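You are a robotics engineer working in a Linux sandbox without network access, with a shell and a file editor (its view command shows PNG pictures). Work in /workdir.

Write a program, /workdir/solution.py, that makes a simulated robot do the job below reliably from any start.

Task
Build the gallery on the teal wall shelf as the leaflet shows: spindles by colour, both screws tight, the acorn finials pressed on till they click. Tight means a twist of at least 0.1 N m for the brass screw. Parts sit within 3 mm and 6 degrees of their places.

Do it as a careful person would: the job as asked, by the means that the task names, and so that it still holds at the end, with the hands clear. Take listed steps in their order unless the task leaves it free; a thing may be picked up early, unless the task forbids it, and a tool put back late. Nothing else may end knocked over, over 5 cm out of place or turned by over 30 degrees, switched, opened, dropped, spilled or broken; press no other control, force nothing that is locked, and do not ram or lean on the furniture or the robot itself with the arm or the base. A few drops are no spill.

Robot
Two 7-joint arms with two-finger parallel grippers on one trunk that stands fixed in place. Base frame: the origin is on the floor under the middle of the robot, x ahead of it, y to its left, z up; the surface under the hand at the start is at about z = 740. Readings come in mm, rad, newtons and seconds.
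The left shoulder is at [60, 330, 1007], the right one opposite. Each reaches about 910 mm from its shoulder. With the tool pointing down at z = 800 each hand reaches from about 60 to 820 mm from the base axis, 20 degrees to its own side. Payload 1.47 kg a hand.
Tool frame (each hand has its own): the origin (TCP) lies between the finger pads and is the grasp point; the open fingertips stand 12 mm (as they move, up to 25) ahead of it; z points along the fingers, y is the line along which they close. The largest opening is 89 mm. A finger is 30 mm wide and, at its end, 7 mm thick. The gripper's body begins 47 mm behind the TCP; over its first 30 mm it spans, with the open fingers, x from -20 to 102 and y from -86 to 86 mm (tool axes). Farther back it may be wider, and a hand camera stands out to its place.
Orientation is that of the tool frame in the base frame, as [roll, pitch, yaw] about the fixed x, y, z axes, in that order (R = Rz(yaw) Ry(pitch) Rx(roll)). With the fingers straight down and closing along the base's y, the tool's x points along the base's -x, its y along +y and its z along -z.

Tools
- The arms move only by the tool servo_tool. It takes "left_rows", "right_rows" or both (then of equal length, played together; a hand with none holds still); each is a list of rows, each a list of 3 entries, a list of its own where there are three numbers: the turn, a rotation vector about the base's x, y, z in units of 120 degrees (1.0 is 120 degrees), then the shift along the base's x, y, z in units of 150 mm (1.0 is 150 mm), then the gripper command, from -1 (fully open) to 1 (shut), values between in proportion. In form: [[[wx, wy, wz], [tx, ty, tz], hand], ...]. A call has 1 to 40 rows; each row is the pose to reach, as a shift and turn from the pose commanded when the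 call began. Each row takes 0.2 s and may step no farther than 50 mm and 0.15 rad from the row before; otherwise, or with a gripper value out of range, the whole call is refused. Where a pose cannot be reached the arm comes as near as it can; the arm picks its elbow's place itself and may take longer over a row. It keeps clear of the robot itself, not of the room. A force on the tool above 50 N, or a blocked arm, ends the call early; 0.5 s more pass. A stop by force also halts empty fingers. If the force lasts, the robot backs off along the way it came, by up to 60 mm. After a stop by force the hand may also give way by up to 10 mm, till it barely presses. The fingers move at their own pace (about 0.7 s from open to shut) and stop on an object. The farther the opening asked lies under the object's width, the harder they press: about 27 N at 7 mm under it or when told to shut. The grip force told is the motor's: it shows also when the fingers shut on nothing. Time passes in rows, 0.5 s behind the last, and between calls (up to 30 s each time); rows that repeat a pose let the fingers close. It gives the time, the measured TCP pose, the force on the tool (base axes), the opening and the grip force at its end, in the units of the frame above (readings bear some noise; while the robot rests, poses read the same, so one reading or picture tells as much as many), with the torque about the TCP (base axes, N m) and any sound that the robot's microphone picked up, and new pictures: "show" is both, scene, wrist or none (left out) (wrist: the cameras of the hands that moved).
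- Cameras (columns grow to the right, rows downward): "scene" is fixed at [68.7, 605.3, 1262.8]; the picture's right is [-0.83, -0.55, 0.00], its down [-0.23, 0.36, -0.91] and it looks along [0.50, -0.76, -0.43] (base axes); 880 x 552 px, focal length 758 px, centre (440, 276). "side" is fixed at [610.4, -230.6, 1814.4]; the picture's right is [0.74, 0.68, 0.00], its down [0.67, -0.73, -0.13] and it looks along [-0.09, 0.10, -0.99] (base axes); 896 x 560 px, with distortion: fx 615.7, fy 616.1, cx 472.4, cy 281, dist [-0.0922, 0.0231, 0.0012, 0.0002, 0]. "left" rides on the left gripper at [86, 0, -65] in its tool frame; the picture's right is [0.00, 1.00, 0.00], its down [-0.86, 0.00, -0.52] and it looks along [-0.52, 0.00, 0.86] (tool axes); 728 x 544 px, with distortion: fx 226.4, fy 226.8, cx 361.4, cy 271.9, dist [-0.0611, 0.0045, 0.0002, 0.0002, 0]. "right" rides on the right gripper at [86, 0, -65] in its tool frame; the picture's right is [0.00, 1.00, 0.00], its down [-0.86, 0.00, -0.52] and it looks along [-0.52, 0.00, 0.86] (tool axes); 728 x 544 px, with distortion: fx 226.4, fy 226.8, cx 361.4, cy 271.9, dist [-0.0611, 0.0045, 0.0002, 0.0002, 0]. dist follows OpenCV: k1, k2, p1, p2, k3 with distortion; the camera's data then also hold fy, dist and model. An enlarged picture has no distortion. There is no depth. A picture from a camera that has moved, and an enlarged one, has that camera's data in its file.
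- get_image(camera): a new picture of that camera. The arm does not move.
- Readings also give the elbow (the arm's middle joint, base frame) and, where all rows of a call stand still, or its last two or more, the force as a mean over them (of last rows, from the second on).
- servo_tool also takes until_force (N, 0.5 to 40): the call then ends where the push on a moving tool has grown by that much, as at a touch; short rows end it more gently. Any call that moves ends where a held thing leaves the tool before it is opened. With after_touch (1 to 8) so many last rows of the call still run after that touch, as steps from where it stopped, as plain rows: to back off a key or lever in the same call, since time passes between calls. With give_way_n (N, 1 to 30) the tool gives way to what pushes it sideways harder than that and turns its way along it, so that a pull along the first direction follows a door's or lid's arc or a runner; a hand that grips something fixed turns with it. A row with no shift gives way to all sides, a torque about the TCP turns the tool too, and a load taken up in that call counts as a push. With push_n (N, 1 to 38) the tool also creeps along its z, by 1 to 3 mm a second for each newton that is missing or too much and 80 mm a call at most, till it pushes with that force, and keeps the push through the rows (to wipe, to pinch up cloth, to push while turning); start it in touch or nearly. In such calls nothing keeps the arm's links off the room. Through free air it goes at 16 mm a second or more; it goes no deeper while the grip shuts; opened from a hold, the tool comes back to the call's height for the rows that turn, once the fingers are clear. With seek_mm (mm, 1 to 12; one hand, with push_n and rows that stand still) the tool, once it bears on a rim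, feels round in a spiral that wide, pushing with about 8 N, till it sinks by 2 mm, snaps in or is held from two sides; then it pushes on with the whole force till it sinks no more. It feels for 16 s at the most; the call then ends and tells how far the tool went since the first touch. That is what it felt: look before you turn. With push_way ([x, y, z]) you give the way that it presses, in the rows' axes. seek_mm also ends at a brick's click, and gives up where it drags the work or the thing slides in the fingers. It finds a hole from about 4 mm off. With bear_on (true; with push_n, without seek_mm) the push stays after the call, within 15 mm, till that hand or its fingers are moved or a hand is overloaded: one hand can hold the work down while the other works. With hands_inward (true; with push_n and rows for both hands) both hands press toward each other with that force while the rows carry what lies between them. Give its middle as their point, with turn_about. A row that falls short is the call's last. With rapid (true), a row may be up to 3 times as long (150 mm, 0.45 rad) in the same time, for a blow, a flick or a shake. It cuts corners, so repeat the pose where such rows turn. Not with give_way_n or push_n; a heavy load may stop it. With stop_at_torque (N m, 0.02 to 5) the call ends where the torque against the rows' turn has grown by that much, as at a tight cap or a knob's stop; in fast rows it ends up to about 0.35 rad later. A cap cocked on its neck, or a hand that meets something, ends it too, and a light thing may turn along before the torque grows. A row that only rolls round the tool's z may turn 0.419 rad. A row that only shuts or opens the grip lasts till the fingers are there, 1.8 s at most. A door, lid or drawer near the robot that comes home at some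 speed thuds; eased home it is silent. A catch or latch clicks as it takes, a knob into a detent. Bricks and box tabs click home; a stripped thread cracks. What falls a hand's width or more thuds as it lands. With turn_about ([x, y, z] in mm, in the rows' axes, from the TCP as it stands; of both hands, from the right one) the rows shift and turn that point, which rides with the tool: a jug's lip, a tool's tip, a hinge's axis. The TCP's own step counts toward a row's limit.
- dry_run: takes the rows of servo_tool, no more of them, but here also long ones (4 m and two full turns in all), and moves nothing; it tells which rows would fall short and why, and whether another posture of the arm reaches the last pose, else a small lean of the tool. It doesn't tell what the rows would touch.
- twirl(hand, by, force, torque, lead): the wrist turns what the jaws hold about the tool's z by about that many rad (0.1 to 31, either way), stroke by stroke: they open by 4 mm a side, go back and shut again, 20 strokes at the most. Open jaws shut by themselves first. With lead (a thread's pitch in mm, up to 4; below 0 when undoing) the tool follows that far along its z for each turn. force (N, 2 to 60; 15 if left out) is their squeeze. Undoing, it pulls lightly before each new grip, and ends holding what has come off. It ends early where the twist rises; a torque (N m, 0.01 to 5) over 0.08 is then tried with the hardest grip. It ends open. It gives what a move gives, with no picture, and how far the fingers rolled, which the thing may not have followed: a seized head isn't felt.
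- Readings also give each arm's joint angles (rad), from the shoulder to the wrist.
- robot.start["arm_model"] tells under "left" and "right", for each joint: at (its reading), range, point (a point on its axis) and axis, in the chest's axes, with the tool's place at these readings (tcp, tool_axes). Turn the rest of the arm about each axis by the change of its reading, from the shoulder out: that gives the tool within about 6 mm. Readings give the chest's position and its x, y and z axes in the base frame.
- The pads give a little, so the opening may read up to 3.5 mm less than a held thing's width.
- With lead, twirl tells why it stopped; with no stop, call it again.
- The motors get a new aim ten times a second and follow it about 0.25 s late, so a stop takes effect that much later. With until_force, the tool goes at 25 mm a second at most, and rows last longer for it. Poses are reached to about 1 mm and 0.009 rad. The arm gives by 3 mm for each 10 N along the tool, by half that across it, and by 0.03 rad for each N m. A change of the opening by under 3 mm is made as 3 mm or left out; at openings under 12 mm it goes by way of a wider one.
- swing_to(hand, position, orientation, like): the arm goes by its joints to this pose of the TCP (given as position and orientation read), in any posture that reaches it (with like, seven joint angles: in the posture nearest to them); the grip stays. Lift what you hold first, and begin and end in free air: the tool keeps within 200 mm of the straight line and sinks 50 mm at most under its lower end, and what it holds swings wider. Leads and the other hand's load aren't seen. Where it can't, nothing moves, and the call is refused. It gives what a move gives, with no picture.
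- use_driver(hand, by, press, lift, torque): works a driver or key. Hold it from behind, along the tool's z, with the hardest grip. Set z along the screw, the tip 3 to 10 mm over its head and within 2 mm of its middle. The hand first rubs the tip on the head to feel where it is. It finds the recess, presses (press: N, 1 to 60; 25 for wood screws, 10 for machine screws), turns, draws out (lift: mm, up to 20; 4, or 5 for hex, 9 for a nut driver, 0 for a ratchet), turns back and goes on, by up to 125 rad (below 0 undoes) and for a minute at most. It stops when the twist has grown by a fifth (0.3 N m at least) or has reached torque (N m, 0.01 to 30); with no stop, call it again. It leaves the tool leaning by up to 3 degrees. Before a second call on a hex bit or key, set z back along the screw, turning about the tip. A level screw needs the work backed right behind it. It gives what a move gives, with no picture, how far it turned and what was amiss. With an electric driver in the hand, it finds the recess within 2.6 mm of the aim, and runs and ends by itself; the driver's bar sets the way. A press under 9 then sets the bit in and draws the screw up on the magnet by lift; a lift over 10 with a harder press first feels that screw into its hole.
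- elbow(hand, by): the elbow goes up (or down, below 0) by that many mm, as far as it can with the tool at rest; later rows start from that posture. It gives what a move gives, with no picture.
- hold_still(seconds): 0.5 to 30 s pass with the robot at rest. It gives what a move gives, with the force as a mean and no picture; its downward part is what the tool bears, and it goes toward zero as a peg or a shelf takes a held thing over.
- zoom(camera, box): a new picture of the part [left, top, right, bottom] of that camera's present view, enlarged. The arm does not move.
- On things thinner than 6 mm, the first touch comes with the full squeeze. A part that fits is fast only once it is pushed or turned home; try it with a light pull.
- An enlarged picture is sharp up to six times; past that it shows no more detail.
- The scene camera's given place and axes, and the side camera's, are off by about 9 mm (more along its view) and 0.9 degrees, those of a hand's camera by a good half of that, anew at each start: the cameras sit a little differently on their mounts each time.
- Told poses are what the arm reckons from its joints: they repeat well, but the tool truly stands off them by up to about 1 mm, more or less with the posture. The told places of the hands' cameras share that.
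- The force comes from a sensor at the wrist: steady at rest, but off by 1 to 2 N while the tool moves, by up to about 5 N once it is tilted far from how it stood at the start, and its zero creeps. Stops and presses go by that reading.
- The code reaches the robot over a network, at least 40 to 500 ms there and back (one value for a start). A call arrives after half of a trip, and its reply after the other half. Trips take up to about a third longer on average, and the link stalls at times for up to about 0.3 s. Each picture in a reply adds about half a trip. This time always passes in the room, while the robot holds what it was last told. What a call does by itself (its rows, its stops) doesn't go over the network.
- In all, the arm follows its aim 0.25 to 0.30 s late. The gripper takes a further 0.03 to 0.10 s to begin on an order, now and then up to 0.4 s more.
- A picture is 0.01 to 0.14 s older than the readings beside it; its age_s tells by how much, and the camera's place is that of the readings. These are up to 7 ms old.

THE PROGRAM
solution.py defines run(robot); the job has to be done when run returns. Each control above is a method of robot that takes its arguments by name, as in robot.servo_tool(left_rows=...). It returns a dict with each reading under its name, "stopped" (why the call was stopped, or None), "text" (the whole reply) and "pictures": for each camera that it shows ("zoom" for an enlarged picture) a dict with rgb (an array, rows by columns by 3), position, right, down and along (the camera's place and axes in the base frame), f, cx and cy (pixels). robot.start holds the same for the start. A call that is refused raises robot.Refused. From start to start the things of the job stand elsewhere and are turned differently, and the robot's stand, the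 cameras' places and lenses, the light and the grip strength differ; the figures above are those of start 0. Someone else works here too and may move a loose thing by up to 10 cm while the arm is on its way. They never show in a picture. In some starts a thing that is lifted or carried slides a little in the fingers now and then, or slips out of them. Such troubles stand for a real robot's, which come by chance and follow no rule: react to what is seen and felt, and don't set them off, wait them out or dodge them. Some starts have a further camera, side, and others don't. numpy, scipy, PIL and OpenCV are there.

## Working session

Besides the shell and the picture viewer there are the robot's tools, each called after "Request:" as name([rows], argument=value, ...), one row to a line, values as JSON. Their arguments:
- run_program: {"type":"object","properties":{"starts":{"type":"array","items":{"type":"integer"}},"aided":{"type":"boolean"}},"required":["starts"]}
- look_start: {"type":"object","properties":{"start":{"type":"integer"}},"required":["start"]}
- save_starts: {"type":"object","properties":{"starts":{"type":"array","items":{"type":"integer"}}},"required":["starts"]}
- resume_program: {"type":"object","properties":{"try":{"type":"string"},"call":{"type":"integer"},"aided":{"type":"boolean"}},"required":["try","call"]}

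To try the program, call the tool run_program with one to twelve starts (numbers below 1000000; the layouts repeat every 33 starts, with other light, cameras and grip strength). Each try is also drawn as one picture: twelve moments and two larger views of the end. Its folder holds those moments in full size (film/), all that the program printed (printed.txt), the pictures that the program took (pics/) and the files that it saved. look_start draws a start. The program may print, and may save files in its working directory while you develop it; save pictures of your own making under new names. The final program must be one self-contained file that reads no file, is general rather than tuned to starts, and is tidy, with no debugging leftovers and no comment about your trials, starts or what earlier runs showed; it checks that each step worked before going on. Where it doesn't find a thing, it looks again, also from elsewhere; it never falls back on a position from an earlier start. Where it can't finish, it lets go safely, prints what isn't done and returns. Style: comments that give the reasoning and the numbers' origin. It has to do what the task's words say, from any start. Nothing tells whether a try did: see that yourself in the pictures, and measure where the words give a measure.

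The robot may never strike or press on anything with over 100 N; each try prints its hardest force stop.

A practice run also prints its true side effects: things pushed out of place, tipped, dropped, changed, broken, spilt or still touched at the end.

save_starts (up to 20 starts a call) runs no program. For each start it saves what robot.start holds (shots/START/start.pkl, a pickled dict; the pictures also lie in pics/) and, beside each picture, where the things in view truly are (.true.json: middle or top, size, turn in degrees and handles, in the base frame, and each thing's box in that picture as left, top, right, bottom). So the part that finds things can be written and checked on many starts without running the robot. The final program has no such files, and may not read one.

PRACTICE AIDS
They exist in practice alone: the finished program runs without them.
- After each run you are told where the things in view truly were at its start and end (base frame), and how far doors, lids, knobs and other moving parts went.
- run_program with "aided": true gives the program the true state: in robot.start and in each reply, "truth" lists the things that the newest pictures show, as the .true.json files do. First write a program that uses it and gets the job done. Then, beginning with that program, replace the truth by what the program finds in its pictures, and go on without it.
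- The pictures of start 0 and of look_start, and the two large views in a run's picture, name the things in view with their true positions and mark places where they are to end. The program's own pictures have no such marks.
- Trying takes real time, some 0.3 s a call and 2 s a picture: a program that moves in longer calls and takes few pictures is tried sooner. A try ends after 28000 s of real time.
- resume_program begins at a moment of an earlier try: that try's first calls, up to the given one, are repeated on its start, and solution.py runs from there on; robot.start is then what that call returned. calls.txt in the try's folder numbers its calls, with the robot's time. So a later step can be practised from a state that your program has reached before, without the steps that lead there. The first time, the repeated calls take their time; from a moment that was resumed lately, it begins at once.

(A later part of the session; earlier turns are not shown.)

Request:
run_program(starts=[200,201,202,203,204,205,206,207,208,209,210,211])

```text
start 200: the program ran to its end; ended at 2140 s after 916 calls; force stops 0; side effects: none; picture: runs/033_start200/film.png
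truly, at the start (base frame, mm): china ferrule middle [628.0, -266.0, 756.0], turned -175.0 degrees; blue spindle middle [565.0, 317.0, 796.0], turned -90.0 degrees; china ferrule middle [454.0, -25.0, 750.0], turned 82.0 degrees; orange spindle middle [635.0, 347.0, 796.0], turned -90.0 degrees; china ferrule middle [644.0, -354.0, 756.0], turned -155.0 degrees; yellow spindle middle [565.0, 372.0, 796.0], turned -90.0 degrees; china ferrule middle [628.0, -201.0, 756.0], turned -155.0 degrees; orange spindle middle [565.0, 262.0, 796.0], turned -90.0 degrees; china ferrule middle [547.0, -408.0, 747.0], turned 6.0 degrees; blue spindle middle [635.0, 292.0, 796.0], turned -90.0 degrees; oak gallery rail middle [473.0, 168.0, 757.0], turned -91.0 degrees; square post middle [603.0, 110.0, 791.0], turned 5.0 degrees; square post middle [655.0, 255.0, 791.0], turned -173.0 degrees; brass screw middle [592.0, -109.0, 753.0], turned 69.0 degrees; acorn finial middle [586.0, -303.0, 759.0], turned -156.0 degrees; brass screw middle [631.0, -158.0, 753.0], turned 37.0 degrees
truly, at the end (base frame, mm): china ferrule middle [659.0, 22.0, 773.0], turned -100.0 degrees; blue spindle middle [660.0, 110.0, 800.0], turned -120.0 degrees; china ferrule middle [660.0, 110.0, 773.0], turned -12.0 degrees; orange spindle middle [660.0, -22.0, 800.0], turned -138.0 degrees; china ferrule middle [660.0, -66.0, 773.0], turned 143.0 degrees; yellow spindle middle [660.0, 22.0, 800.0], turned -159.0 degrees; china ferrule middle [660.0, 66.0, 773.0], turned 71.0 degrees; orange spindle middle [660.0, 66.0, 800.0], turned -50.0 degrees; china ferrule middle [659.0, -22.0, 773.0], turned -138.0 degrees; blue spindle middle [659.0, -66.0, 800.0], turned -156.0 degrees; oak gallery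 rail middle [660.0, 22.0, 847.0], turned -90.0 degrees; square post middle [660.0, 157.0, 796.0], turned -3.0 degrees; square post middle [659.0, -113.0, 796.0], turned -93.0 degrees; brass screw middle [659.0, -113.0, 845.0], turned 135.0 degrees; acorn finial middle [660.0, 157.0, 870.0], turned 105.0 degrees; brass screw middle [660.0, 157.0, 845.0], turned 148.0 degrees
Setback: the ferrule is not under the fingers
Setback: the ferrule is not where it was
Setback: a part has slipped out of the right hand
Setback: the place of a finial is not seen
The gallery is built.

start 201: the program ran to its end; ended at 1540 s after 832 calls; force stops 0; side effects: none; picture: runs/033_start201/film.png
truly, at the start (base frame, mm): china ferrule middle [571.0, -373.0, 756.0], turned 161.0 degrees; blue spindle middle [515.0, 317.0, 796.0], turned -90.0 degrees; china ferrule middle [458.0, -398.0, 747.0], turned 12.0 degrees; orange spindle middle [585.0, 347.0, 796.0], turned -90.0 degrees; china ferrule middle [441.0, -61.0, 756.0], turned -88.0 degrees; yellow spindle middle [515.0, 372.0, 796.0], turned -90.0 degrees; china ferrule middle [425.0, 31.0, 756.0], turned 83.0 degrees; orange spindle middle [515.0, 262.0, 796.0], turned -90.0 degrees; china ferrule middle [448.0, -144.0, 756.0], turned -2.0 degrees; blue spindle middle [585.0, 292.0, 796.0], turned -90.0 degrees; oak gallery rail middle [526.0, 52.0, 757.0], turned 97.0 degrees; square post middle [700.0, 382.0, 791.0], turned 77.0 degrees; square post middle [550.0, 448.0, 782.0], turned -178.0 degrees; brass screw middle [664.0, -176.0, 753.0], turned -2.0 degrees; acorn finial middle [549.0, -312.0, 759.0], turned -60.0 degrees; brass screw middle [582.0, -235.0, 753.0], turned -85.0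 degrees
truly, at the end (base frame, mm): china ferrule middle [609.0, -21.0, 773.0], turned -96.0 degrees; blue spindle middle [609.0, -65.0, 800.0], turned 11.0 degrees; china ferrule middle [609.0, -65.0, 773.0], turned 176.0 degrees; orange spindle middle [610.0, 67.0, 800.0], turned 107.0 degrees; china ferrule middle [610.0, 23.0, 773.0], turned 119.0 degrees; yellow spindle middle [610.0, 23.0, 800.0], turned 68.0 degrees; china ferrule middle [610.0, 68.0, 773.0], turned -55.0 degrees; orange spindle middle [609.0, -21.0, 800.0], turned 154.0 degrees; china ferrule middle [611.0, 112.0, 773.0], turned -124.0 degrees; blue spindle middle [611.0, 111.0, 800.0], turned -173.0 degrees; oak gallery rail middle [610.0, 23.0, 847.0], turned 89.0 degrees; square post middle [608.0, -112.0, 796.0], turned -93.0 degrees; square post middle [611.0, 158.0, 796.0], turned 176.0 degrees; brass screw middle [611.0, 158.0, 845.0], turned 170.0 degrees; acorn finial middle [608.0, -112.0, 870.0], turned 166.0 degrees; brass screw middle [608.0, -112.0, 845.0], turned 127.0 degrees
The gallery is built.

start 202: the program ran to its end; ended at 1648 s after 855 calls; force stops 0; side effects: none; picture: runs/033_start202/film.png
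truly, at the start (base frame, mm): china ferrule middle [557.0, -37.0, 756.0], turned -27.0 degrees; blue spindle middle [515.0, 317.0, 796.0], turned -90.0 degrees; china ferrule middle [432.0, -36.0, 756.0], turned 126.0 degrees; orange spindle middle [585.0, 347.0, 796.0], turned -90.0 degrees; china ferrule middle [443.0, -415.0, 747.0], turned -4.0 degrees; yellow spindle middle [515.0, 372.0, 796.0], turned -90.0 degrees; china ferrule middle [434.0, -142.0, 756.0], turned -98.0 degrees; orange spindle middle [515.0, 262.0, 796.0], turned -90.0 degrees; china ferrule middle [536.0, -127.0, 756.0], turned 178.0 degrees; blue spindle middle [585.0, 292.0, 796.0], turned -90.0 degrees; oak gallery rail middle [495.0, 22.0, 757.0], turned -90.0 degrees; square post middle [559.0, 226.0, 791.0], turned 167.0 degrees; square post middle [718.0, 386.0, 791.0], turned 82.0 degrees; brass screw middle [658.0, -188.0, 753.0], turned -18.0 degrees; acorn finial middle [626.0, -363.0, 759.0], turned 105.0 degrees; brass screw middle [588.0, -206.0, 753.0], turned -110.0 degrees
truly, at the end (base frame, mm): china ferrule middle [609.0, -66.0, 773.0], turned 53.0 degrees; blue spindle middle [609.0, -66.0, 800.0], turned -40.0 degrees; china ferrule middle [610.0, 66.0, 773.0], turned 95.0 degrees; orange spindle middle [610.0, 66.0, 800.0], turned -87.0 degrees; china ferrule middle [610.0, 110.0, 773.0], turned 136.0 degrees; yellow spindle middle [610.0, 22.0, 800.0], turned -139.0 degrees; china ferrule middle [610.0, -22.0, 773.0], turned -55.0 degrees; orange spindle middle [610.0, -22.0, 800.0], turned -150.0 degrees; china ferrule middle [609.0, 22.0, 773.0], turned -94.0 degrees; blue spindle middle [610.0, 110.0, 800.0], turned 156.0 degrees; oak gallery rail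 middle [609.0, 22.0, 847.0], turned -90.0 degrees; square post middle [610.0, 157.0, 796.0], turned -93.0 degrees; square post middle [609.0, -113.0, 796.0], turned 87.0 degrees; brass screw middle [610.0, 157.0, 845.0], turned 152.0 degrees; acorn finial middle [609.0, 157.0, 870.0], turned 85.0 degrees; brass screw middle [609.0, -113.0, 845.0], turned 55.0 degrees
Setback: the rail is not seen in the fingers
Setback: the rail is not where it was
The gallery is built.

start 203: the program ran to its end; ended at 2579 s after 1274 calls; force stops 0; side effects: none; picture: runs/033_start203/film.png
truly, at the start (base frame, mm): china ferrule middle [390.0, -162.0, 756.0], turned 30.0 degrees; blue spindle middle [465.0, 217.0, 796.0], turned -90.0 degrees; china ferrule middle [372.0, -94.0, 756.0], turned -166.0 degrees; orange spindle middle [535.0, 247.0, 796.0], turned -90.0 degrees; china ferrule middle [458.0, -435.0, 756.0], turned -54.0 degrees; yellow spindle middle [465.0, 272.0, 796.0], turned -90.0 degrees; china ferrule middle [495.0, -19.0, 756.0], turned -24.0 degrees; orange spindle middle [465.0, 162.0, 796.0], turned -90.0 degrees; china ferrule middle [587.0, -515.0, 747.0], turned 121.0 degrees; blue spindle middle [535.0, 192.0, 796.0], turned -90.0 degrees; oak gallery rail middle [445.0, -78.0, 757.0], turned -90.0 degrees; square post middle [565.0, 155.0, 791.0], turned -61.0 degrees; square post middle [474.0, 110.0, 791.0], turned 68.0 degrees; brass screw middle [526.0, -350.0, 753.0], turned -90.0 degrees; acorn finial middle [492.0, -512.0, 750.0], turned 83.0 degrees; brass screw middle [628.0, -381.0, 753.0], turned -107.0 degrees
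truly, at the end (base frame, mm): china ferrule middle [560.0, 10.0, 773.0], turned 165.0 degrees; blue spindle middle [560.0, -166.0, 800.0], turned -130.0 degrees; china ferrule middle [560.0, -34.0, 773.0], turned -135.0 degrees; orange spindle middle [560.0, -122.0, 800.0], turned 176.0 degrees; china ferrule middle [559.0, -122.0, 773.0], turned 166.0 degrees; yellow spindle middle [560.0, -78.0, 800.0], turned -173.0 degrees; china ferrule middle [560.0, -78.0, 773.0], turned -95.0 degrees; orange spindle middle [560.0, -34.0, 800.0], turned -171.0 degrees; china ferrule middle [560.0, -165.0, 773.0], turned -134.0 degrees; blue spindle middle [560.0, 10.0, 800.0], turned -132.0 degrees; oak gallery rail middle [560.0, -78.0, 847.0], turned -90.0 degrees; square post middle [560.0, 57.0, 796.0], turned 178.0 degrees; square post middle [560.0, -213.0, 796.0], turned -2.0 degrees; brass screw middle [560.0, 57.0, 845.0], turned 145.0 degrees; acorn finial middle [560.0, -213.0, 870.0], turned 180.0 degrees; brass screw middle [560.0, -213.0, 845.0], turned -150.0 degrees
Setback: a part has slipped out of the right hand
Setback: the screwdriver does not get a screw tight
The gallery is built.

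start 204: the program ran to its end; ended at 1670 s after 914 calls; force stops 0; side effects: none; picture: runs/033_start204/film.png
truly, at the start (base frame, mm): china ferrule middle [486.0, 41.0, 756.0], turned -83.0 degrees; blue spindle middle [565.0, 367.0, 796.0], turned -90.0 degrees; china ferrule middle [453.0, 84.0, 747.0], turned -60.0 degrees; orange spindle middle [635.0, 397.0, 796.0], turned -90.0 degrees; china ferrule middle [484.0, -219.0, 756.0], turned 113.0 degrees; yellow spindle middle [565.0, 422.0, 796.0], turned -90.0 degrees; china ferrule middle [546.0, -365.0, 747.0], turned -174.0 degrees; orange spindle middle [565.0, 312.0, 796.0], turned -90.0 degrees; china ferrule middle [478.0, -164.0, 756.0], turned -163.0 degrees; blue spindle middle [635.0, 342.0, 796.0], turned -90.0 degrees; oak gallery rail middle [545.0, 72.0, 757.0], turned -90.0 degrees; square post middle [632.0, 268.0, 791.0], turned -92.0 degrees; square post middle [508.0, 296.0, 791.0], turned 168.0 degrees; brass screw middle [604.0, -115.0, 753.0], turned -180.0 degrees; acorn finial middle [603.0, -346.0, 750.0], turned 51.0 degrees; brass screw middle [726.0, -219.0, 753.0], turned 100.0 degrees
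truly, at the end (base frame, mm): china ferrule middle [659.0, 117.0, 773.0], turned 157.0 degrees; blue spindle middle [660.0, 161.0, 800.0], turned 114.0 degrees; china ferrule middle [660.0, 161.0, 773.0], turned 48.0 degrees; orange spindle middle [658.0, 29.0, 800.0], turned -130.0 degrees; china ferrule middle [658.0, 28.0, 773.0], turned 105.0 degrees; yellow spindle middle [659.0, 73.0, 800.0], turned 115.0 degrees; china ferrule middle [658.0, -15.0, 773.0], turned 38.0 degrees; orange spindle middle [659.0, 117.0, 800.0], turned 147.0 degrees; china ferrule middle [659.0, 73.0, 773.0], turned -149.0 degrees; blue spindle middle [658.0, -15.0, 800.0], turned 159.0 degrees; oak gallery rail middle [659.0, 73.0, 847.0], turned -91.0 degrees; square post middle [657.0, -62.0, 796.0], turned -4.0 degrees; square post middle [660.0, 208.0, 796.0], turned -94.0 degrees; brass screw middle [657.0, -62.0, 845.0], turned -132.0 degrees; acorn finial middle [660.0, 208.0, 870.0], turned 125.0 degrees; brass screw middle [660.0, 208.0, 845.0], turned 62.0 degrees
Setback: the ferrule is not under the fingers
Setback: the ferrule is not where it was
The gallery is built.

start 205: the program ran to its end; ended at 2077 s after 1103 calls; force stops 0; side effects: none; picture: runs/033_start205/film.png
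truly, at the start (base frame, mm): china ferrule middle [482.0, -503.0, 756.0], turned -170.0 degrees; blue spindle middle [565.0, 167.0, 796.0], turned -90.0 degrees; china ferrule middle [524.0, -302.0, 756.0], turned -138.0 degrees; orange spindle middle [635.0, 197.0, 796.0], turned -90.0 degrees; china ferrule middle [670.0, -563.0, 747.0], turned 108.0 degrees; yellow spindle middle [565.0, 222.0, 796.0], turned -90.0 degrees; china ferrule middle [795.0, -204.0, 756.0], turned -53.0 degrees; orange spindle middle [565.0, 112.0, 796.0], turned -90.0 degrees; china ferrule middle [500.0, -420.0, 756.0], turned 141.0 degrees; blue spindle middle [635.0, 142.0, 796.0], turned -90.0 degrees; oak gallery rail middle [561.0, -96.0, 757.0], turned -104.0 degrees; square post middle [500.0, 133.0, 791.0], turned 44.0 degrees; square post middle [718.0, 297.0, 782.0], turned 45.0 degrees; brass screw middle [728.0, -352.0, 753.0], turned -85.0 degrees; acorn finial middle [640.0, -479.0, 759.0], turned 170.0 degrees; brass screw middle [722.0, -424.0, 753.0], turned -37.0 degrees
truly, at the end (base frame, mm): china ferrule middle [660.0, -84.0, 773.0], turned -47.0 degrees; blue spindle middle [660.0, -40.0, 800.0], turned -72.0 degrees; china ferrule middle [659.0, -171.0, 773.0], turned -28.0 degrees; orange spindle middle [660.0, -84.0, 800.0], turned -146.0 degrees; china ferrule middle [659.0, -215.0, 773.0], turned -73.0 degrees; yellow spindle middle [660.0, -127.0, 800.0], turned -148.0 degrees; china ferrule middle [660.0, -39.0, 773.0], turned 27.0 degrees; orange spindle middle [660.0, -171.0, 800.0], turned -135.0 degrees; china ferrule middle [659.0, -127.0, 773.0], turned 179.0 degrees; blue spindle middle [659.0, -215.0, 800.0], turned -36.0 degrees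; oak gallery rail middle [659.0, -128.0, 847.0], turned -90.0 degrees; square post middle [660.0, 8.0, 796.0], turned -94.0 degrees; square post middle [659.0, -262.0, 796.0], turned -3.0 degrees; brass screw middle [659.0, -262.0, 845.0], turned -137.0 degrees; acorn finial middle [660.0, 7.0, 870.0], turned 89.0 degrees; brass screw middle [660.0, 8.0, 845.0], turned 103.0 degrees
The gallery is built.

start 206: the program ran to its end; ended at 1819 s after 907 calls; force stops 0; side effects: none; picture: runs/033_start206/film.png
truly, at the start (base frame, mm): china ferrule middle [422.0, -111.0, 756.0], turned -103.0 degrees; blue spindle middle [515.0, 317.0, 796.0], turned -90.0 degrees; china ferrule middle [640.0, -324.0, 756.0], turned 173.0 degrees; orange spindle middle [585.0, 347.0, 796.0], turned -90.0 degrees; china ferrule middle [406.0, -227.0, 750.0], turned -87.0 degrees; yellow spindle middle [515.0, 372.0, 796.0], turned -90.0 degrees; china ferrule middle [538.0, -115.0, 756.0], turned -134.0 degrees; orange spindle middle [515.0, 262.0, 796.0], turned -90.0 degrees; china ferrule middle [507.0, -257.0, 756.0], turned -15.0 degrees; blue spindle middle [585.0, 292.0, 796.0], turned -90.0 degrees; oak gallery rail middle [502.0, 74.0, 757.0], turned -96.0 degrees; square post middle [486.0, 453.0, 782.0], turned 71.0 degrees; square post middle [683.0, 397.0, 791.0], turned 84.0 degrees; brass screw middle [567.0, -154.0, 753.0], turned 99.0 degrees; acorn finial middle [562.0, -368.0, 759.0], turned 4.0 degrees; brass screw middle [653.0, -267.0, 753.0], turned -76.0 degrees
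truly, at the end (base frame, mm): china ferrule middle [610.0, 67.0, 773.0], turned -122.0 degrees; blue spindle middle [610.0, 111.0, 800.0], turned 111.0 degrees; china ferrule middle [609.0, -65.0, 773.0], turned 165.0 degrees; orange spindle middle [610.0, 67.0, 800.0], turned -21.0 degrees; china ferrule middle [610.0, 111.0, 773.0], turned -3.0 degrees; yellow spindle middle [610.0, 23.0, 800.0], turned -169.0 degrees; china ferrule middle [609.0, -20.0, 773.0], turned 177.0 degrees; orange spindle middle [609.0, -21.0, 800.0], turned -179.0 degrees; china ferrule middle [609.0, 23.0, 773.0], turned 144.0 degrees; blue spindle middle [609.0, -65.0, 800.0], turned 48.0 degrees; oak gallery rail middle [609.0, 23.0, 847.0], turned -90.0 degrees; square post middle [610.0, 158.0, 796.0], turned 88.0 degrees; square post middle [609.0, -112.0, 796.0], turned -92.0 degrees; brass screw middle [610.0, 158.0, 845.0], turned 147.0 degrees; acorn finial middle [608.0, -112.0, 870.0], turned 146.0 degrees; brass screw middle [609.0, -112.0, 845.0], turned 126.0 degrees
The gallery is built.

start 207: the program ran to its end; ended at 1894 s after 955 calls; force stops 0; side effects: none; picture: runs/033_start207/film.png
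truly, at the start (base frame, mm): china ferrule middle [444.0, -336.0, 752.0], turned 37.0 degrees; blue spindle middle [515.0, 367.0, 796.0], turned -90.0 degrees; china ferrule middle [534.0, -298.0, 756.0], turned -140.0 degrees; orange spindle middle [585.0, 397.0, 796.0], turned -90.0 degrees; china ferrule middle [673.0, -191.0, 756.0], turned 130.0 degrees; yellow spindle middle [515.0, 422.0, 796.0], turned -90.0 degrees; china ferrule middle [556.0, 63.0, 756.0], turned 77.0 degrees; orange spindle middle [515.0, 312.0, 796.0], turned -90.0 degrees; china ferrule middle [514.0, -15.0, 756.0], turned 134.0 degrees; blue spindle middle [585.0, 342.0, 796.0], turned -90.0 degrees; oak gallery rail middle [473.0, 86.0, 757.0], turned -90.0 degrees; square post middle [553.0, 459.0, 791.0], turned 13.0 degrees; square post middle [632.0, 288.0, 791.0], turned -136.0 degrees; brass screw middle [764.0, -161.0, 744.0], turned -157.0 degrees; acorn finial middle [605.0, -263.0, 763.0], turned -90.0 degrees; brass screw middle [620.0, -198.0, 762.0], turned -90.0 degrees
truly, at the end (base frame, mm): china ferrule middle [609.0, 159.0, 773.0], turned -156.0 degrees; blue spindle middle [609.0, 159.0, 800.0], turned -112.0 degrees; china ferrule middle [609.0, 27.0, 773.0], turned -82.0 degrees; orange spindle middle [609.0, 115.0, 800.0], turned 131.0 degrees; china ferrule middle [609.0, -17.0, 773.0], turned -153.0 degrees; yellow spindle middle [609.0, 71.0, 800.0], turned 169.0 degrees; china ferrule middle [609.0, 71.0, 773.0], turned -148.0 degrees; orange spindle middle [609.0, 27.0, 800.0], turned 168.0 degrees; china ferrule middle [609.0, 115.0, 773.0], turned 129.0 degrees; blue spindle middle [609.0, -17.0, 800.0], turned -17.0 degrees; oak gallery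 rail middle [608.0, 71.0, 847.0], turned 90.0 degrees; square post middle [609.0, 206.0, 796.0], turned -2.0 degrees; square post middle [609.0, -64.0, 796.0], turned 178.0 degrees; brass screw middle [609.0, 206.0, 845.0], turned 57.0 degrees; acorn finial middle [608.0, -64.0, 870.0], turned -158.0 degrees; brass screw middle [609.0, -64.0, 845.0], turned -135.0 degrees
Setback: the ferrule is not under the fingers
The gallery is built.

start 208: the program ran to its end; ended at 1517 s after 828 calls; force stops 0; side effects: none; picture: runs/033_start208/film.png
truly, at the start (base frame, mm): china ferrule middle [479.0, -416.0, 756.0], turned -128.0 degrees; blue spindle middle [565.0, 217.0, 796.0], turned -90.0 degrees; china ferrule middle [586.0, -74.0, 756.0], turned 48.0 degrees; orange spindle middle [635.0, 247.0, 796.0], turned -90.0 degrees; china ferrule middle [568.0, -512.0, 747.0], turned 141.0 degrees; yellow spindle middle [565.0, 272.0, 796.0], turned -90.0 degrees; china ferrule middle [643.0, -508.0, 747.0], turned 128.0 degrees; orange spindle middle [565.0, 162.0, 796.0], turned -90.0 degrees; china ferrule middle [498.0, -485.0, 752.0], turned 123.0 degrees; blue spindle middle [635.0, 192.0, 796.0], turned -90.0 degrees; oak gallery rail middle [545.0, -78.0, 757.0], turned -90.0 degrees; square post middle [675.0, 353.0, 782.0], turned -33.0 degrees; square post middle [633.0, 139.0, 791.0], turned -121.0 degrees; brass screw middle [592.0, -250.0, 753.0], turned 168.0 degrees; acorn finial middle [660.0, -384.0, 759.0], turned -131.0 degrees; brass screw middle [608.0, -293.0, 753.0], turned -31.0 degrees
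truly, at the end (base frame, mm): china ferrule middle [659.0, -77.0, 773.0], turned 161.0 degrees; blue spindle middle [659.0, 11.0, 800.0], turned -3.0 degrees; china ferrule middle [659.0, -33.0, 773.0], turned -10.0 degrees; orange spindle middle [659.0, -122.0, 800.0], turned -119.0 degrees; china ferrule middle [659.0, -121.0, 773.0], turned -101.0 degrees; yellow spindle middle [659.0, -77.0, 800.0], turned -154.0 degrees; china ferrule middle [659.0, -165.0, 773.0], turned -66.0 degrees; orange spindle middle [659.0, -33.0, 800.0], turned -49.0 degrees; china ferrule middle [660.0, 11.0, 773.0], turned -78.0 degrees; blue spindle middle [659.0, -166.0, 800.0], turned 159.0 degrees; oak gallery rail middle [659.0, -77.0, 847.0], turned 90.0 degrees; square post middle [659.0, -212.0, 796.0], turned -3.0 degrees; square post middle [660.0, 58.0, 796.0], turned -93.0 degrees; brass screw middle [660.0, 58.0, 845.0], turned 147.0 degrees; acorn finial middle [659.0, 58.0, 870.0], turned 90.0 degrees; brass screw middle [659.0, -212.0, 845.0], turned 76.0 degrees
Setback: the rail is not where it was
The gallery is built.

start 209: the program ran to its end; ended at 2032 s after 1098 calls; force stops 0; side effects: none; picture: runs/033_start209/film.png
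truly, at the start (base frame, mm): china ferrule middle [766.0, -223.0, 747.0], turned 54.0 degrees; blue spindle middle [515.0, 167.0, 796.0], turned -90.0 degrees; china ferrule middle [582.0, -377.0, 756.0], turned -108.0 degrees; orange spindle middle [585.0, 197.0, 796.0], turned -90.0 degrees; china ferrule middle [536.0, -488.0, 756.0], turned -152.0 degrees; yellow spindle middle [515.0, 222.0, 796.0], turned -90.0 degrees; china ferrule middle [401.0, -376.0, 747.0], turned -19.0 degrees; orange spindle middle [515.0, 112.0, 796.0], turned -90.0 degrees; china ferrule middle [410.0, -436.0, 750.0], turned -97.0 degrees; blue spindle middle [585.0, 142.0, 796.0], turned -90.0 degrees; oak gallery rail middle [477.0, -167.0, 757.0], turned 116.0 degrees; square post middle [530.0, 267.0, 791.0], turned 174.0 degrees; square post middle [761.0, 70.0, 782.0], turned -15.0 degrees; brass screw middle [568.0, -341.0, 753.0], turned -95.0 degrees; acorn finial middle [531.0, -398.0, 759.0], turned -147.0 degrees; brass screw middle [664.0, -383.0, 753.0], turned -33.0 degrees
truly, at the end (base frame, mm): china ferrule middle [609.0, -84.0, 773.0], turned 177.0 degrees; blue spindle middle [608.0, -216.0, 800.0], turned -66.0 degrees; china ferrule middle [608.0, -216.0, 773.0], turned -17.0 degrees; orange spindle middle [609.0, -84.0, 800.0], turned -109.0 degrees; china ferrule middle [609.0, -128.0, 773.0], turned 9.0 degrees; yellow spindle middle [609.0, -128.0, 800.0], turned -153.0 degrees; china ferrule middle [609.0, -172.0, 773.0], turned 145.0 degrees; orange spindle middle [608.0, -172.0, 800.0], turned 93.0 degrees; china ferrule middle [609.0, -40.0, 773.0], turned -100.0 degrees; blue spindle middle [609.0, -40.0, 800.0], turned 136.0 degrees;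 oak gallery rail middle [608.0, -128.0, 847.0], turned 90.0 degrees; square post middle [609.0, 7.0, 796.0], turned -4.0 degrees; square post middle [608.0, -263.0, 796.0], turned 87.0 degrees; brass screw middle [608.0, -263.0, 845.0], turned -146.0 degrees; acorn finial middle [609.0, 7.0, 870.0], turned 71.0 degrees; brass screw middle [609.0, 7.0, 845.0], turned 92.0 degrees
Setback: the ferrule does not go in
The gallery is built.

start 210: the program ran to its end; ended at 1690 s after 891 calls; force stops 0; side effects: none; picture: runs/033_start210/film.png
truly, at the start (base frame, mm): china ferrule middle [814.0, -60.0, 747.0], turned -118.0 degrees; blue spindle middle [565.0, 267.0, 796.0], turned -90.0 degrees; china ferrule middle [482.0, -324.0, 756.0], turned 167.0 degrees; orange spindle middle [635.0, 297.0, 796.0], turned -90.0 degrees; china ferrule middle [711.0, -246.0, 756.0], turned -148.0 degrees; yellow spindle middle [565.0, 322.0, 796.0], turned -90.0 degrees; china ferrule middle [637.0, -459.0, 747.0], turned 167.0 degrees; orange spindle middle [565.0, 212.0, 796.0], turned -90.0 degrees; china ferrule middle [470.0, -435.0, 752.0], turned 49.0 degrees; blue spindle middle [635.0, 242.0, 796.0], turned -90.0 degrees; oak gallery rail middle [547.0, -62.0, 757.0], turned -65.0 degrees; square post middle [495.0, 333.0, 791.0], turned -60.0 degrees; square post middle [773.0, 291.0, 791.0], turned 41.0 degrees; brass screw middle [616.0, -247.0, 753.0], turned 86.0 degrees; acorn finial middle [639.0, -359.0, 759.0], turned -177.0 degrees; brass screw middle [670.0, -298.0, 762.0], turned -90.0 degrees
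truly, at the end (base frame, mm): china ferrule middle [659.0, 61.0, 773.0], turned -90.0 degrees; blue spindle middle [659.0, 61.0, 800.0], turned 75.0 degrees; china ferrule middle [659.0, -71.0, 773.0], turned -153.0 degrees; orange spindle middle [659.0, -71.0, 800.0], turned -164.0 degrees; china ferrule middle [659.0, -115.0, 773.0], turned -75.0 degrees; yellow spindle middle [659.0, -27.0, 800.0], turned -29.0 degrees; china ferrule middle [658.0, -27.0, 773.0], turned 1.0 degrees; orange spindle middle [659.0, 17.0, 800.0], turned -65.0 degrees; china ferrule middle [659.0, 17.0, 773.0], turned -157.0 degrees; blue spindle middle [659.0, -115.0, 800.0], turned -145.0 degrees; oak gallery rail middle [658.0, -27.0, 847.0], turned -90.0 degrees; square post middle [659.0, 108.0, 796.0], turned 88.0 degrees; square post middle [659.0, -162.0, 796.0], turned 88.0 degrees; brass screw middle [659.0, 108.0, 845.0], turned 154.0 degrees; acorn finial middle [658.0, -162.0, 870.0], turned 179.0 degrees; brass screw middle [659.0, -162.0, 845.0], turned -73.0 degrees
Setback: the fingers met something at the ferrule
Setback: the rail is not under the fingers
Setback: the rail is not where it was
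The gallery is built.

start 211: the program ran to its end; ended at 2006 s after 942 calls; force stops 0; side effects: none; picture: runs/033_start211/film.png
truly, at the start (base frame, mm): china ferrule middle [650.0, -273.0, 756.0], turned 22.0 degrees; blue spindle middle [515.0, 217.0, 796.0], turned -90.0 degrees; china ferrule middle [408.0, -53.0, 747.0], turned 61.0 degrees; orange spindle middle [585.0, 247.0, 796.0], turned -90.0 degrees; china ferrule middle [470.0, -147.0, 756.0], turned -20.0 degrees; yellow spindle middle [515.0, 272.0, 796.0], turned -90.0 degrees; china ferrule middle [557.0, -356.0, 756.0], turned 77.0 degrees; orange spindle middle [515.0, 162.0, 796.0], turned -90.0 degrees; china ferrule middle [555.0, -454.0, 756.0], turned 159.0 degrees; blue spindle middle [585.0, 192.0, 796.0], turned -90.0 degrees; oak gallery rail middle [517.0, -37.0, 757.0], turned 93.0 degrees; square post middle [731.0, 145.0, 791.0], turned -28.0 degrees; square post middle [679.0, 342.0, 782.0], turned 43.0 degrees; brass screw middle [578.0, -268.0, 753.0], turned 173.0 degrees; acorn finial middle [598.0, -520.0, 750.0], turned -101.0 degrees; brass screw middle [620.0, -348.0, 762.0], turned -90.0 degrees
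truly, at the end (base frame, mm): china ferrule middle [608.0, -165.0, 773.0], turned -94.0 degrees; blue spindle middle [609.0, 11.0, 800.0], turned -148.0 degrees; china ferrule middle [609.0, 11.0, 773.0], turned 171.0 degrees; orange spindle middle [609.0, -33.0, 800.0], turned -92.0 degrees; china ferrule middle [608.0, -77.0, 773.0], turned 150.0 degrees; yellow spindle middle [609.0, -77.0, 800.0], turned -144.0 degrees; china ferrule middle [609.0, -32.0, 773.0], turned -112.0 degrees; orange spindle middle [609.0, -121.0, 800.0], turned -89.0 degrees; china ferrule middle [608.0, -121.0, 773.0], turned 106.0 degrees; blue spindle middle [609.0, -165.0, 800.0], turned 152.0 degrees; oak gallery rail middle [609.0, -77.0, 847.0], turned 90.0 degrees; square post middle [608.0, -212.0, 796.0], turned -3.0 degrees; square post middle [609.0, 58.0, 796.0], turned 177.0 degrees; brass screw middle [609.0, 58.0, 845.0], turned 140.0 degrees; acorn finial middle [608.0, -212.0, 870.0], turned 55.0 degrees; brass screw middle [608.0, -212.0, 845.0], turned 117.0 degrees
Setback: the ferrule does not go in
Setback: the fingers did not get the screw
The gallery is built.
```

```bash
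cd /workdir; for r in runs/033_*; do echo "== $r $(grep -aE 'TWIST|drawn out' $r/log.txt | sed -E 's/.*TWIST (-?[0-9]\.[0-9]{1,2}).*/T\1/; s/.*drawn out (-?[0-9]\.[0-9]{1,2})[0-9e-]* (-?[0-9]\.[0-9]).*/(\1 \2)/' | tr '\n' ' ') clicks $(grep -aciE 'snap|click' $r/log.txt) thud $(grep -aci thud $r/log.txt) crack $(grep -aci crack $r/log.txt)"; done; grep -aE "TWIST|rest|drawn out|tip at|CROSS|TROUBLE|driver|head|swing " runs/033_start203/log.txt | cut -c1-150 | head -150
```

```text
== runs/033_start200 T0.24 (-0.01 0.3) T0.28 (-0.01 0.0)  clicks 2 thud 0 crack 0
== runs/033_start201 T0.22 (0.03 -0.2) T0.24 (0.01 -0.1)  clicks 2 thud 0 crack 0
== runs/033_start202 T0.08 (0.06 0.0) T0.31 (0.08 -0.1) (0.04 -0.1) T0.41 (0.00 0.5) T0.24 (-0.06 -0.2)  clicks 2 thud 0 crack 0
== runs/033_start203 T0.03 (-0.05 0.0) T0.02 (-0.03 0.0) T-0.06 (0.06 -0.5) T0.06 (0.01 -0.0) T-0.02 (-2.77 -0.2) T-0.02 (-0.02 -0.0) T0.01 (0.0 0.1) T0.01 (0.02 1.1) T-0.02 (-0.03 -0.0) T0.05 (0.04 -0.1) T-0.00 (0.03 0.3) T0.13 (0.01 0.0) T-0.01 (-0.04 -0.1) T-0.03 (-0.04 -0.1) T0.26 (0.03 -0.2) T0.21 (0.00 -0.2)  clicks 2 thud 0 crack 0
== runs/033_start204 T0.13 (-0.06 -0.1) T-0.01 (-0.08 -2.2) (-0.03 0.3) T0.25 (0.00 -0.0) T0.19 (-0.02 0.0)  clicks 2 thud 0 crack 0
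== runs/033_start205 T0.17 (0.02 -0.0) T-0.01 (-0.06 0.2) T-0.02 (-0.00 -8.3) T-0.00 (-0.01 -0.1) T0.26 (0.08 0.0) (0.02 0.0) T-0.00 (0.05 0.1) T0.12 (0.00 -0.2) T-0.04 (0.06 -0.2) T-0.04 (-0.03 0.0) T2.77 (0.01 -1.1) T0.35 (0.05 -0.0)  clicks 2 thud 0 crack 0
== runs/033_start206 T-0.00 (-0.05 0.1) T0.21 (0.01 -0.5) T0.33 (-0.00 -0.0)  clicks 2 thud 0 crack 0
== runs/033_start207 T0.23 (0.00 0.1) T-0.06 (-0.01 -0.3) T0.13 (-0.05 0.0) T-0.04 (-0.00 0.0) T-0.04 (0.01 0.1) T0.22 (0.04 -0.0)  clicks 2 thud 0 crack 0
== runs/033_start208 T-2.77 (-0.01 -0.1) T0.34 (0.02 -0.1) T0.21 (0.02 -0.1)  clicks 2 thud 0 crack 0
== runs/033_start209 T0.24 (-0.00 0.1) T0.04 (0.01 -0.0) T0.04 (-0.01 -0.1) T0.03 (0.0 0.0) T5.55 (-0.01 -0.0) T0.06 (0.04 -0.0) T-0.05 (-0.04 -0.0) T0.32 (0.03 0.1)  clicks 2 thud 0 crack 0
== runs/033_start210 T0.24 (0.01 0.1) T0.16 (0.04 0.5)  clicks 2 thud 0 crack 0
== runs/033_start211 T0.03 (0.01 -0.1) T0.24 (-0.02 -0.2) T0.33 (-0.00 0.0)  clicks 2 thud 0 crack 0
[435  858.6] TROUBLE a part has slipped out of the right hand 
[712 1451.5] inspect screwdriver [ 673.43 -363.12  761.66] [-0.   -1.    0.05] [  0.99 469.96   1.  ] moved [ 0.49  0.23 -0.14]
[719 1467.6] swing 1.5 348 40 [ 0.21 -0.28  0.14  2.51 -1.91  0.53  2.23]
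[727 1478.7] driver 1.91 0.72 [-143.      0.     74.61] [-3.  0.]
[727 1478.7] head 0.799179933461809 [-1.58 -0.05 -0.01]
[727 1478.7] CROSS 2.3364796102245826 
[727 1478.7] swing 1.6 95 40 [-0.4   0.31  0.19  1.81  1.02  1.58 -2.18]
[735 1494.1] driver 1.29 0.57 [-142.9     0.25   74.84] [-0.25  0.25]
[735 1494.1] head 0.8570667780697474 [-1.75  0.82  0.  ]
[735 1494.1] CROSS -13.944773200283853 
[742 1512.3] tip at [-0.05 -0.04 -2.81]
[745 1519.3] TWIST 0.039999999999999966 
[748 1530.4] drawn out -0.050000000000000044 0.09999999999999998
[749 1531.8] swing 1.3 108 40 [-0.16  0.48 -0.07  1.55  0.98  1.84 -2.23]
[756 1540.5] driver 1.37 0.66 [-143.1     0.     74.38] [ 0.5  -0.25]
[756 1540.5] head 0.8643781382880726 [-1.7   0.45 -0.  ]
[756 1540.5] CROSS -6.633978981936799 
[756 1540.5] swing 1.2 86 40 [-0.26  0.19  0.03  1.97  1.14  1.48 -2.18]
[763 1549.3] driver 1.63 0.68 [-143.1     0.25   74.38] [0.   0.25]
[763 1549.3] head 0.8498187335499889 [-1.7   0.52 -0.01]
[763 1549.3] CROSS -6.759656730337639 
[770 1567.6] tip at [ 0.03  0.23 -2.92]
[773 1574.5] TWIST 0.020000000000000046 
[776 1585.2] drawn out -0.03999999999999995 0.09999999999999987
[777 1586.8] swing 1.3 108 40 [-0.17  0.48 -0.07  1.55  0.98  1.84 -2.23]
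[784 1595.3] driver 1.30 0.43 [-143.39   -0.25   73.69] [ 0.75 -0.5 ]
[784 1595.3] head 0.8283897196729456 [-3.21  0.54 -0.01]
[784 1595.3] CROSS -0.6751144339138054 
[784 1595.3] swing 1.2 92 40 [-0.44  0.27  0.22  1.88  1.05  1.53 -2.18]
[791 1604.2] driver 1.44 0.71 [-143.48    0.25   73.46] [0.25 0.5 ]
[791 1604.2] head 0.8411563262006668 [-3.13  0.69 -0.01]
[791 1604.2] CROSS -5.93252219482888 
[798 1622.4] tip at [ 0.73 -0.29 -2.97]
[803 1632.7] rest 0.03667000000000001
[803 1632.7] TWIST -0.06 
[806 1643.6] drawn out 0.06667000000000001 -0.5944499999999999
[807 1645.0] swing 1.3 108 40 [-0.18  0.48 -0.05  1.56  0.98  1.83 -2.23]
[814 1654.5] driver 1.66 0.84 [-143.48    0.     73.46] [ 0.   -0.25]
[814 1654.5] head 0.8785247244938215 [-1.96  0.46 -0.01]
[814 1654.5] CROSS -7.4767977057331425 
[814 1654.5] swing 1.2 86 40 [-0.31  0.18  0.07  1.99  1.15  1.46 -2.18]
[821 1664.5] driver 1.75 0.61 [-143.58    0.     73.23] [0.25 0.  ]
[821 1664.5] head 0.8835521424377001 [-1.89  0.29 -0.01]
[821 1664.5] CROSS -12.090524076737712 
[828 1682.7] tip at [ 0.12  0.34 -3.  ]
[833 1692.9] rest -0.0055599999999999955
[833 1692.9] TWIST 0.06 
[836 1703.9] drawn out 0.014440000000000008 -0.011099999999999999
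[837 1705.3] swing 1.3 108 40 [-0.19  0.48 -0.04  1.55  0.98  1.83 -2.23]
[844 1714.0] driver 1.28 1.18 [-140.14    0.     81.54] [-9.  0.]
[844 1714.0] head 0.8356465688654973 [-1.52  0.53 -0.01]
[844 1714.0] CROSS -2.623922052487488 
[844 1714.0] swing 1.1 90 40 [-0.01  0.23 -0.24  1.89  1.11  1.56 -2.18]
[851 1722.7] driver 1.18 0.82 [-140.25    0.5    81.32] [0.25 0.5 ]
[851 1722.7] head 0.8813617675116506 [-1.46  0.44 -0.01]
[851 1722.7] CROSS -9.299024061593542 
[858 1741.4] tip at [ 0.13  0.02 -5.5 ]
[861 1748.4] TWIST -0.020000000000000018 
[864 1759.3] drawn out -2.7755575615628914e-17 -0.2999999999999998
[865 1760.8] swing 1.3 78 40 [-0.31  0.08  0.11  2.11  1.19  1.31 -2.13]
[874 1771.5] driver 1.59 0.55 [-137.51    0.02   78.95] [ 0.5 -0.5]
[874 1771.5] head 0.7447886060612531 [-1.07  0.4   0.  ]
[874 1771.5] CROSS -0.6941353150946084 
[874 1771.5] swing 1.1 92 40 [-0.19  0.26 -0.04  1.87  1.06  1.55 -2.18]
[881 1780.6] driver 1.29 0.75 [-137.51    0.27   78.95] [0.   0.25]
[881 1780.6] head 0.8886716487808091 [-1.3   0.29  0.  ]
[881 1780.6] CROSS -15.624939030713305 
[888 1799.0] tip at [-0.07 -0.26 -1.89]
[891 1806.0] TWIST -0.020000000000000004 
[894 1816.9] drawn out -0.020000000000000004 -0.09999999999999998
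[895 1818.3] swing 1.3 108 40 [-0.13  0.47 -0.1   1.56  0.96  1.81 -2.23]
[902 1826.9] driver 1.21 0.46 [-137.73    0.27   78.5 ] [0.5 0. ]
[902 1826.9] head 0.8324624660864363 [-1.55  0.37 -0.01]
[902 1826.9] CROSS -6.247600620221283 
[902 1826.9] swing 1.2 87 40 [ 0.06  0.2  -0.31  1.96  1.15  1.51 -2.18]
[909 1836.0] driver 1.38 0.69 [-137.73    0.27   78.5 ] [0. 0.]
[909 1836.0] head 0.8520567455928371 [-1.47  0.43 -0.01]
[909 1836.0] CROSS -11.501226034451097 
[916 1854.3] tip at [ 0.06 -0.54 -1.74]
[919 1861.2] TWIST 0.010000000000000009 
[922 1872.0] drawn out 0.0 0.10000000000000009
[923 1873.4] swing 1.3 108 40 [-0.13  0.47 -0.09  1.56  0.96  1.81 -2.23]
[930 1882.1] driver 1.20 0.41 [-137.94    0.02   78.05] [ 0.5  -0.25]
[930 1882.1] head 0.838662449298505 [-1.24  0.5  -0.01]
[930 1882.1] CROSS -4.706581443195692 
[930 1882.1] swing 1.1 88 40 [-0.08  0.21 -0.16  1.94  1.12  1.51 -2.18]
[937 1891.2] driver 1.28 0.59 [-137.94   -0.23   78.05] [ 0.   -0.25]
[937 1891.2] head 0.8535970061520659 [-1.21  0.67 -0.01]
[937 1891.2] CROSS -9.04648548926265 
[944 1909.5] tip at [ 0.12 -0.22 -2.  ]
[947 1916.5] TWIST 0.019999999999999962 
[950 1927.4] drawn out 0.02999999999999997 1.1102230246251565e-16
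[951 1928.8] swing 1.3 108 40 [-0.15  0.47 -0.07  1.56  0.96  1.81 -2.23]
[958 1937.3] driver 1.28 0.50 [-138.05    0.27   77.82] [0.25 0.5 ]
[958 1937.3] head 0.883324735606756 [-1.1   0.43 -0.01]
[958 1937.3] CROSS -2.9898580898721767 
[958 1937.3] swing 1.0 90 40 [-0.14  0.23 -0.09  1.91  1.1   1.53 -2.18]
[965 1946.2] driver 1.25 0.58 [-138.15    0.27   77.59] [0.25 0.  ]
[965 1946.2] head 0.8687872945106049 [-1.07  0.42 -0.01]
[965 1946.2] CROSS -23.018485182299205 
[972 1964.5] tip at [-0.02 -0.29 -2.33]
[975 1971.5] TWIST -0.020000000000000018 
[978 1982.5] drawn out -0.030000000000000027 -0.09999999999999998
[979 1983.9] swing 1.3 108 40 [-0.14  0.47 -0.09  1.56  0.96  1.82 -2.23]
[986 1992.5] driver 1.20 0.44 [-138.36    0.27   77.14] [0.5 0. ]
[986 1992.5] head 0.8358906705646297 [-1.31  0.38 -0.  ]
[986 1992.5] CROSS -5.163456814749138 
[986 1992.5] swing 1.1 88 40 [-0.09  0.21 -0.15  1.94  1.13  1.51 -2.18]
[993 2001.4] driver 1.51 0.67 [-138.47    0.27   76.91] [0.25 0.  ]
[993 2001.4] head 0.8550378802365506 [-1.08  0.01 -0.  ]
[993 2001.4] CROSS -11.534302485603472 
[1000 2019.4] tip at [ 0.66  0.37 -1.63]
[1005 2029.7] rest 0.018925000000000053
[1005 2029.7] TWIST 0.05000000000000003 
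[1008 2039.8] drawn out 0.04892500000000005 -0.11575000000000002
[1014 2055.7] TROUBLE the screwdriver does not get a screw tight 
[1019 2062.0] inspect screwdriver [ 670.84 -363.98  761.82] [-0.02 -1.    0.06] [  0.99 469.93   1.  ] moved [-2.38 -0.09 -1.66]
[1026 2078.6] swing 1.5 108 40 [-0.21  0.5  -0.02  1.54  0.98  1.84 -2.23]
[1035 2093.3] driver 1.32 0.46 [-142.86    0.25   71.38] [-1.75  0.25]
[1035 2093.3] head 0.8159276184007177 [-1.45  0.49 -0.  ]
[1035 2093.3] CROSS -2.2134335669207226 
[1035 2093.3] swing 1.2 91 40 [-0.45  0.27  0.23  1.89  1.07  1.52 -2.18]
[1042 2102.1] driver 1.35 0.65 [-142.96    0.25   71.15] [0.25 0.  ]
[1042 2102.1] head 0.89788608678375 [-1.13  0.55 -0.01]
[1042 2102.1] CROSS -3.4481424525570334 
[1049 2120.3] tip at [-0.    0.02 -1.42]
[1052 2127.2] TWIST -0.009999999999999981 
[1055 2138.4] drawn out 0.03 0.3
[1056 2139.8] swing 1.2 78 40 [-0.11  0.1  -0.12  2.11  1.25  1.38 -2.18]
[1063 2147.9] driver 1.78 0.54 [-143.43   -0.25   69.99] [ 1.25 -0.5 ]
[1063 2147.9] head 0.8686015711593251 [-0.95  0.28 -0.01]
[1063 2147.9] CROSS -19.652583252328185 
[1063 2147.9] swing 1.3 73 40 [-0.06  0.05 -0.16  2.18  1.31  1.3  -2.18]
[1070 2158.8] driver 1.90 0.72 [-143.33    0.     70.23] [-0.25  0.25]
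[1070 2158.8] head 0.8826470236572158 [-0.69  0.59 -0.  ]
[1070 2158.8] CROSS -3.8308281375960527 
[1077 2177.1] tip at [ 0.53 -0.09 -1.34]
[1082 2187.6] rest -0.01807500000000002
[1082 2187.6] TWIST 0.13999999999999999 
[1085 2198.3] drawn out 0.011924999999999977 0.06024999999999997
[1086 2199.7] swing 1.4 108 40 [-0.21  0.5  -0.02  1.54  0.98  1.84 -2.23]
[1094 2210.7] driver 1.31 0.47 [-143.89    0.     68.83] [1.5 0. ]
[1094 2210.7] head 0.8486925301836815 [-1.4   0.86 -0.01]
[1094 2210.7] CROSS -3.324875805829823 
[1094 2210.7] swing 1.2 90 40 [ 0.05  0.27 -0.33  1.91  1.19  1.62 -2.23]
[1101 2219.4] driver 1.55 0.67 [-143.89    0.     68.83] [0. 0.]
[1101 2219.4] head 0.8847359737757823 [-1.26  0.53 -0.01]
[1101 2219.4] CROSS -20.47404309766064 
[1108 2237.9] tip at [ 0.04 -0.22 -1.65]
[1111 2244.8] TWIST -0.019999999999999962 
```

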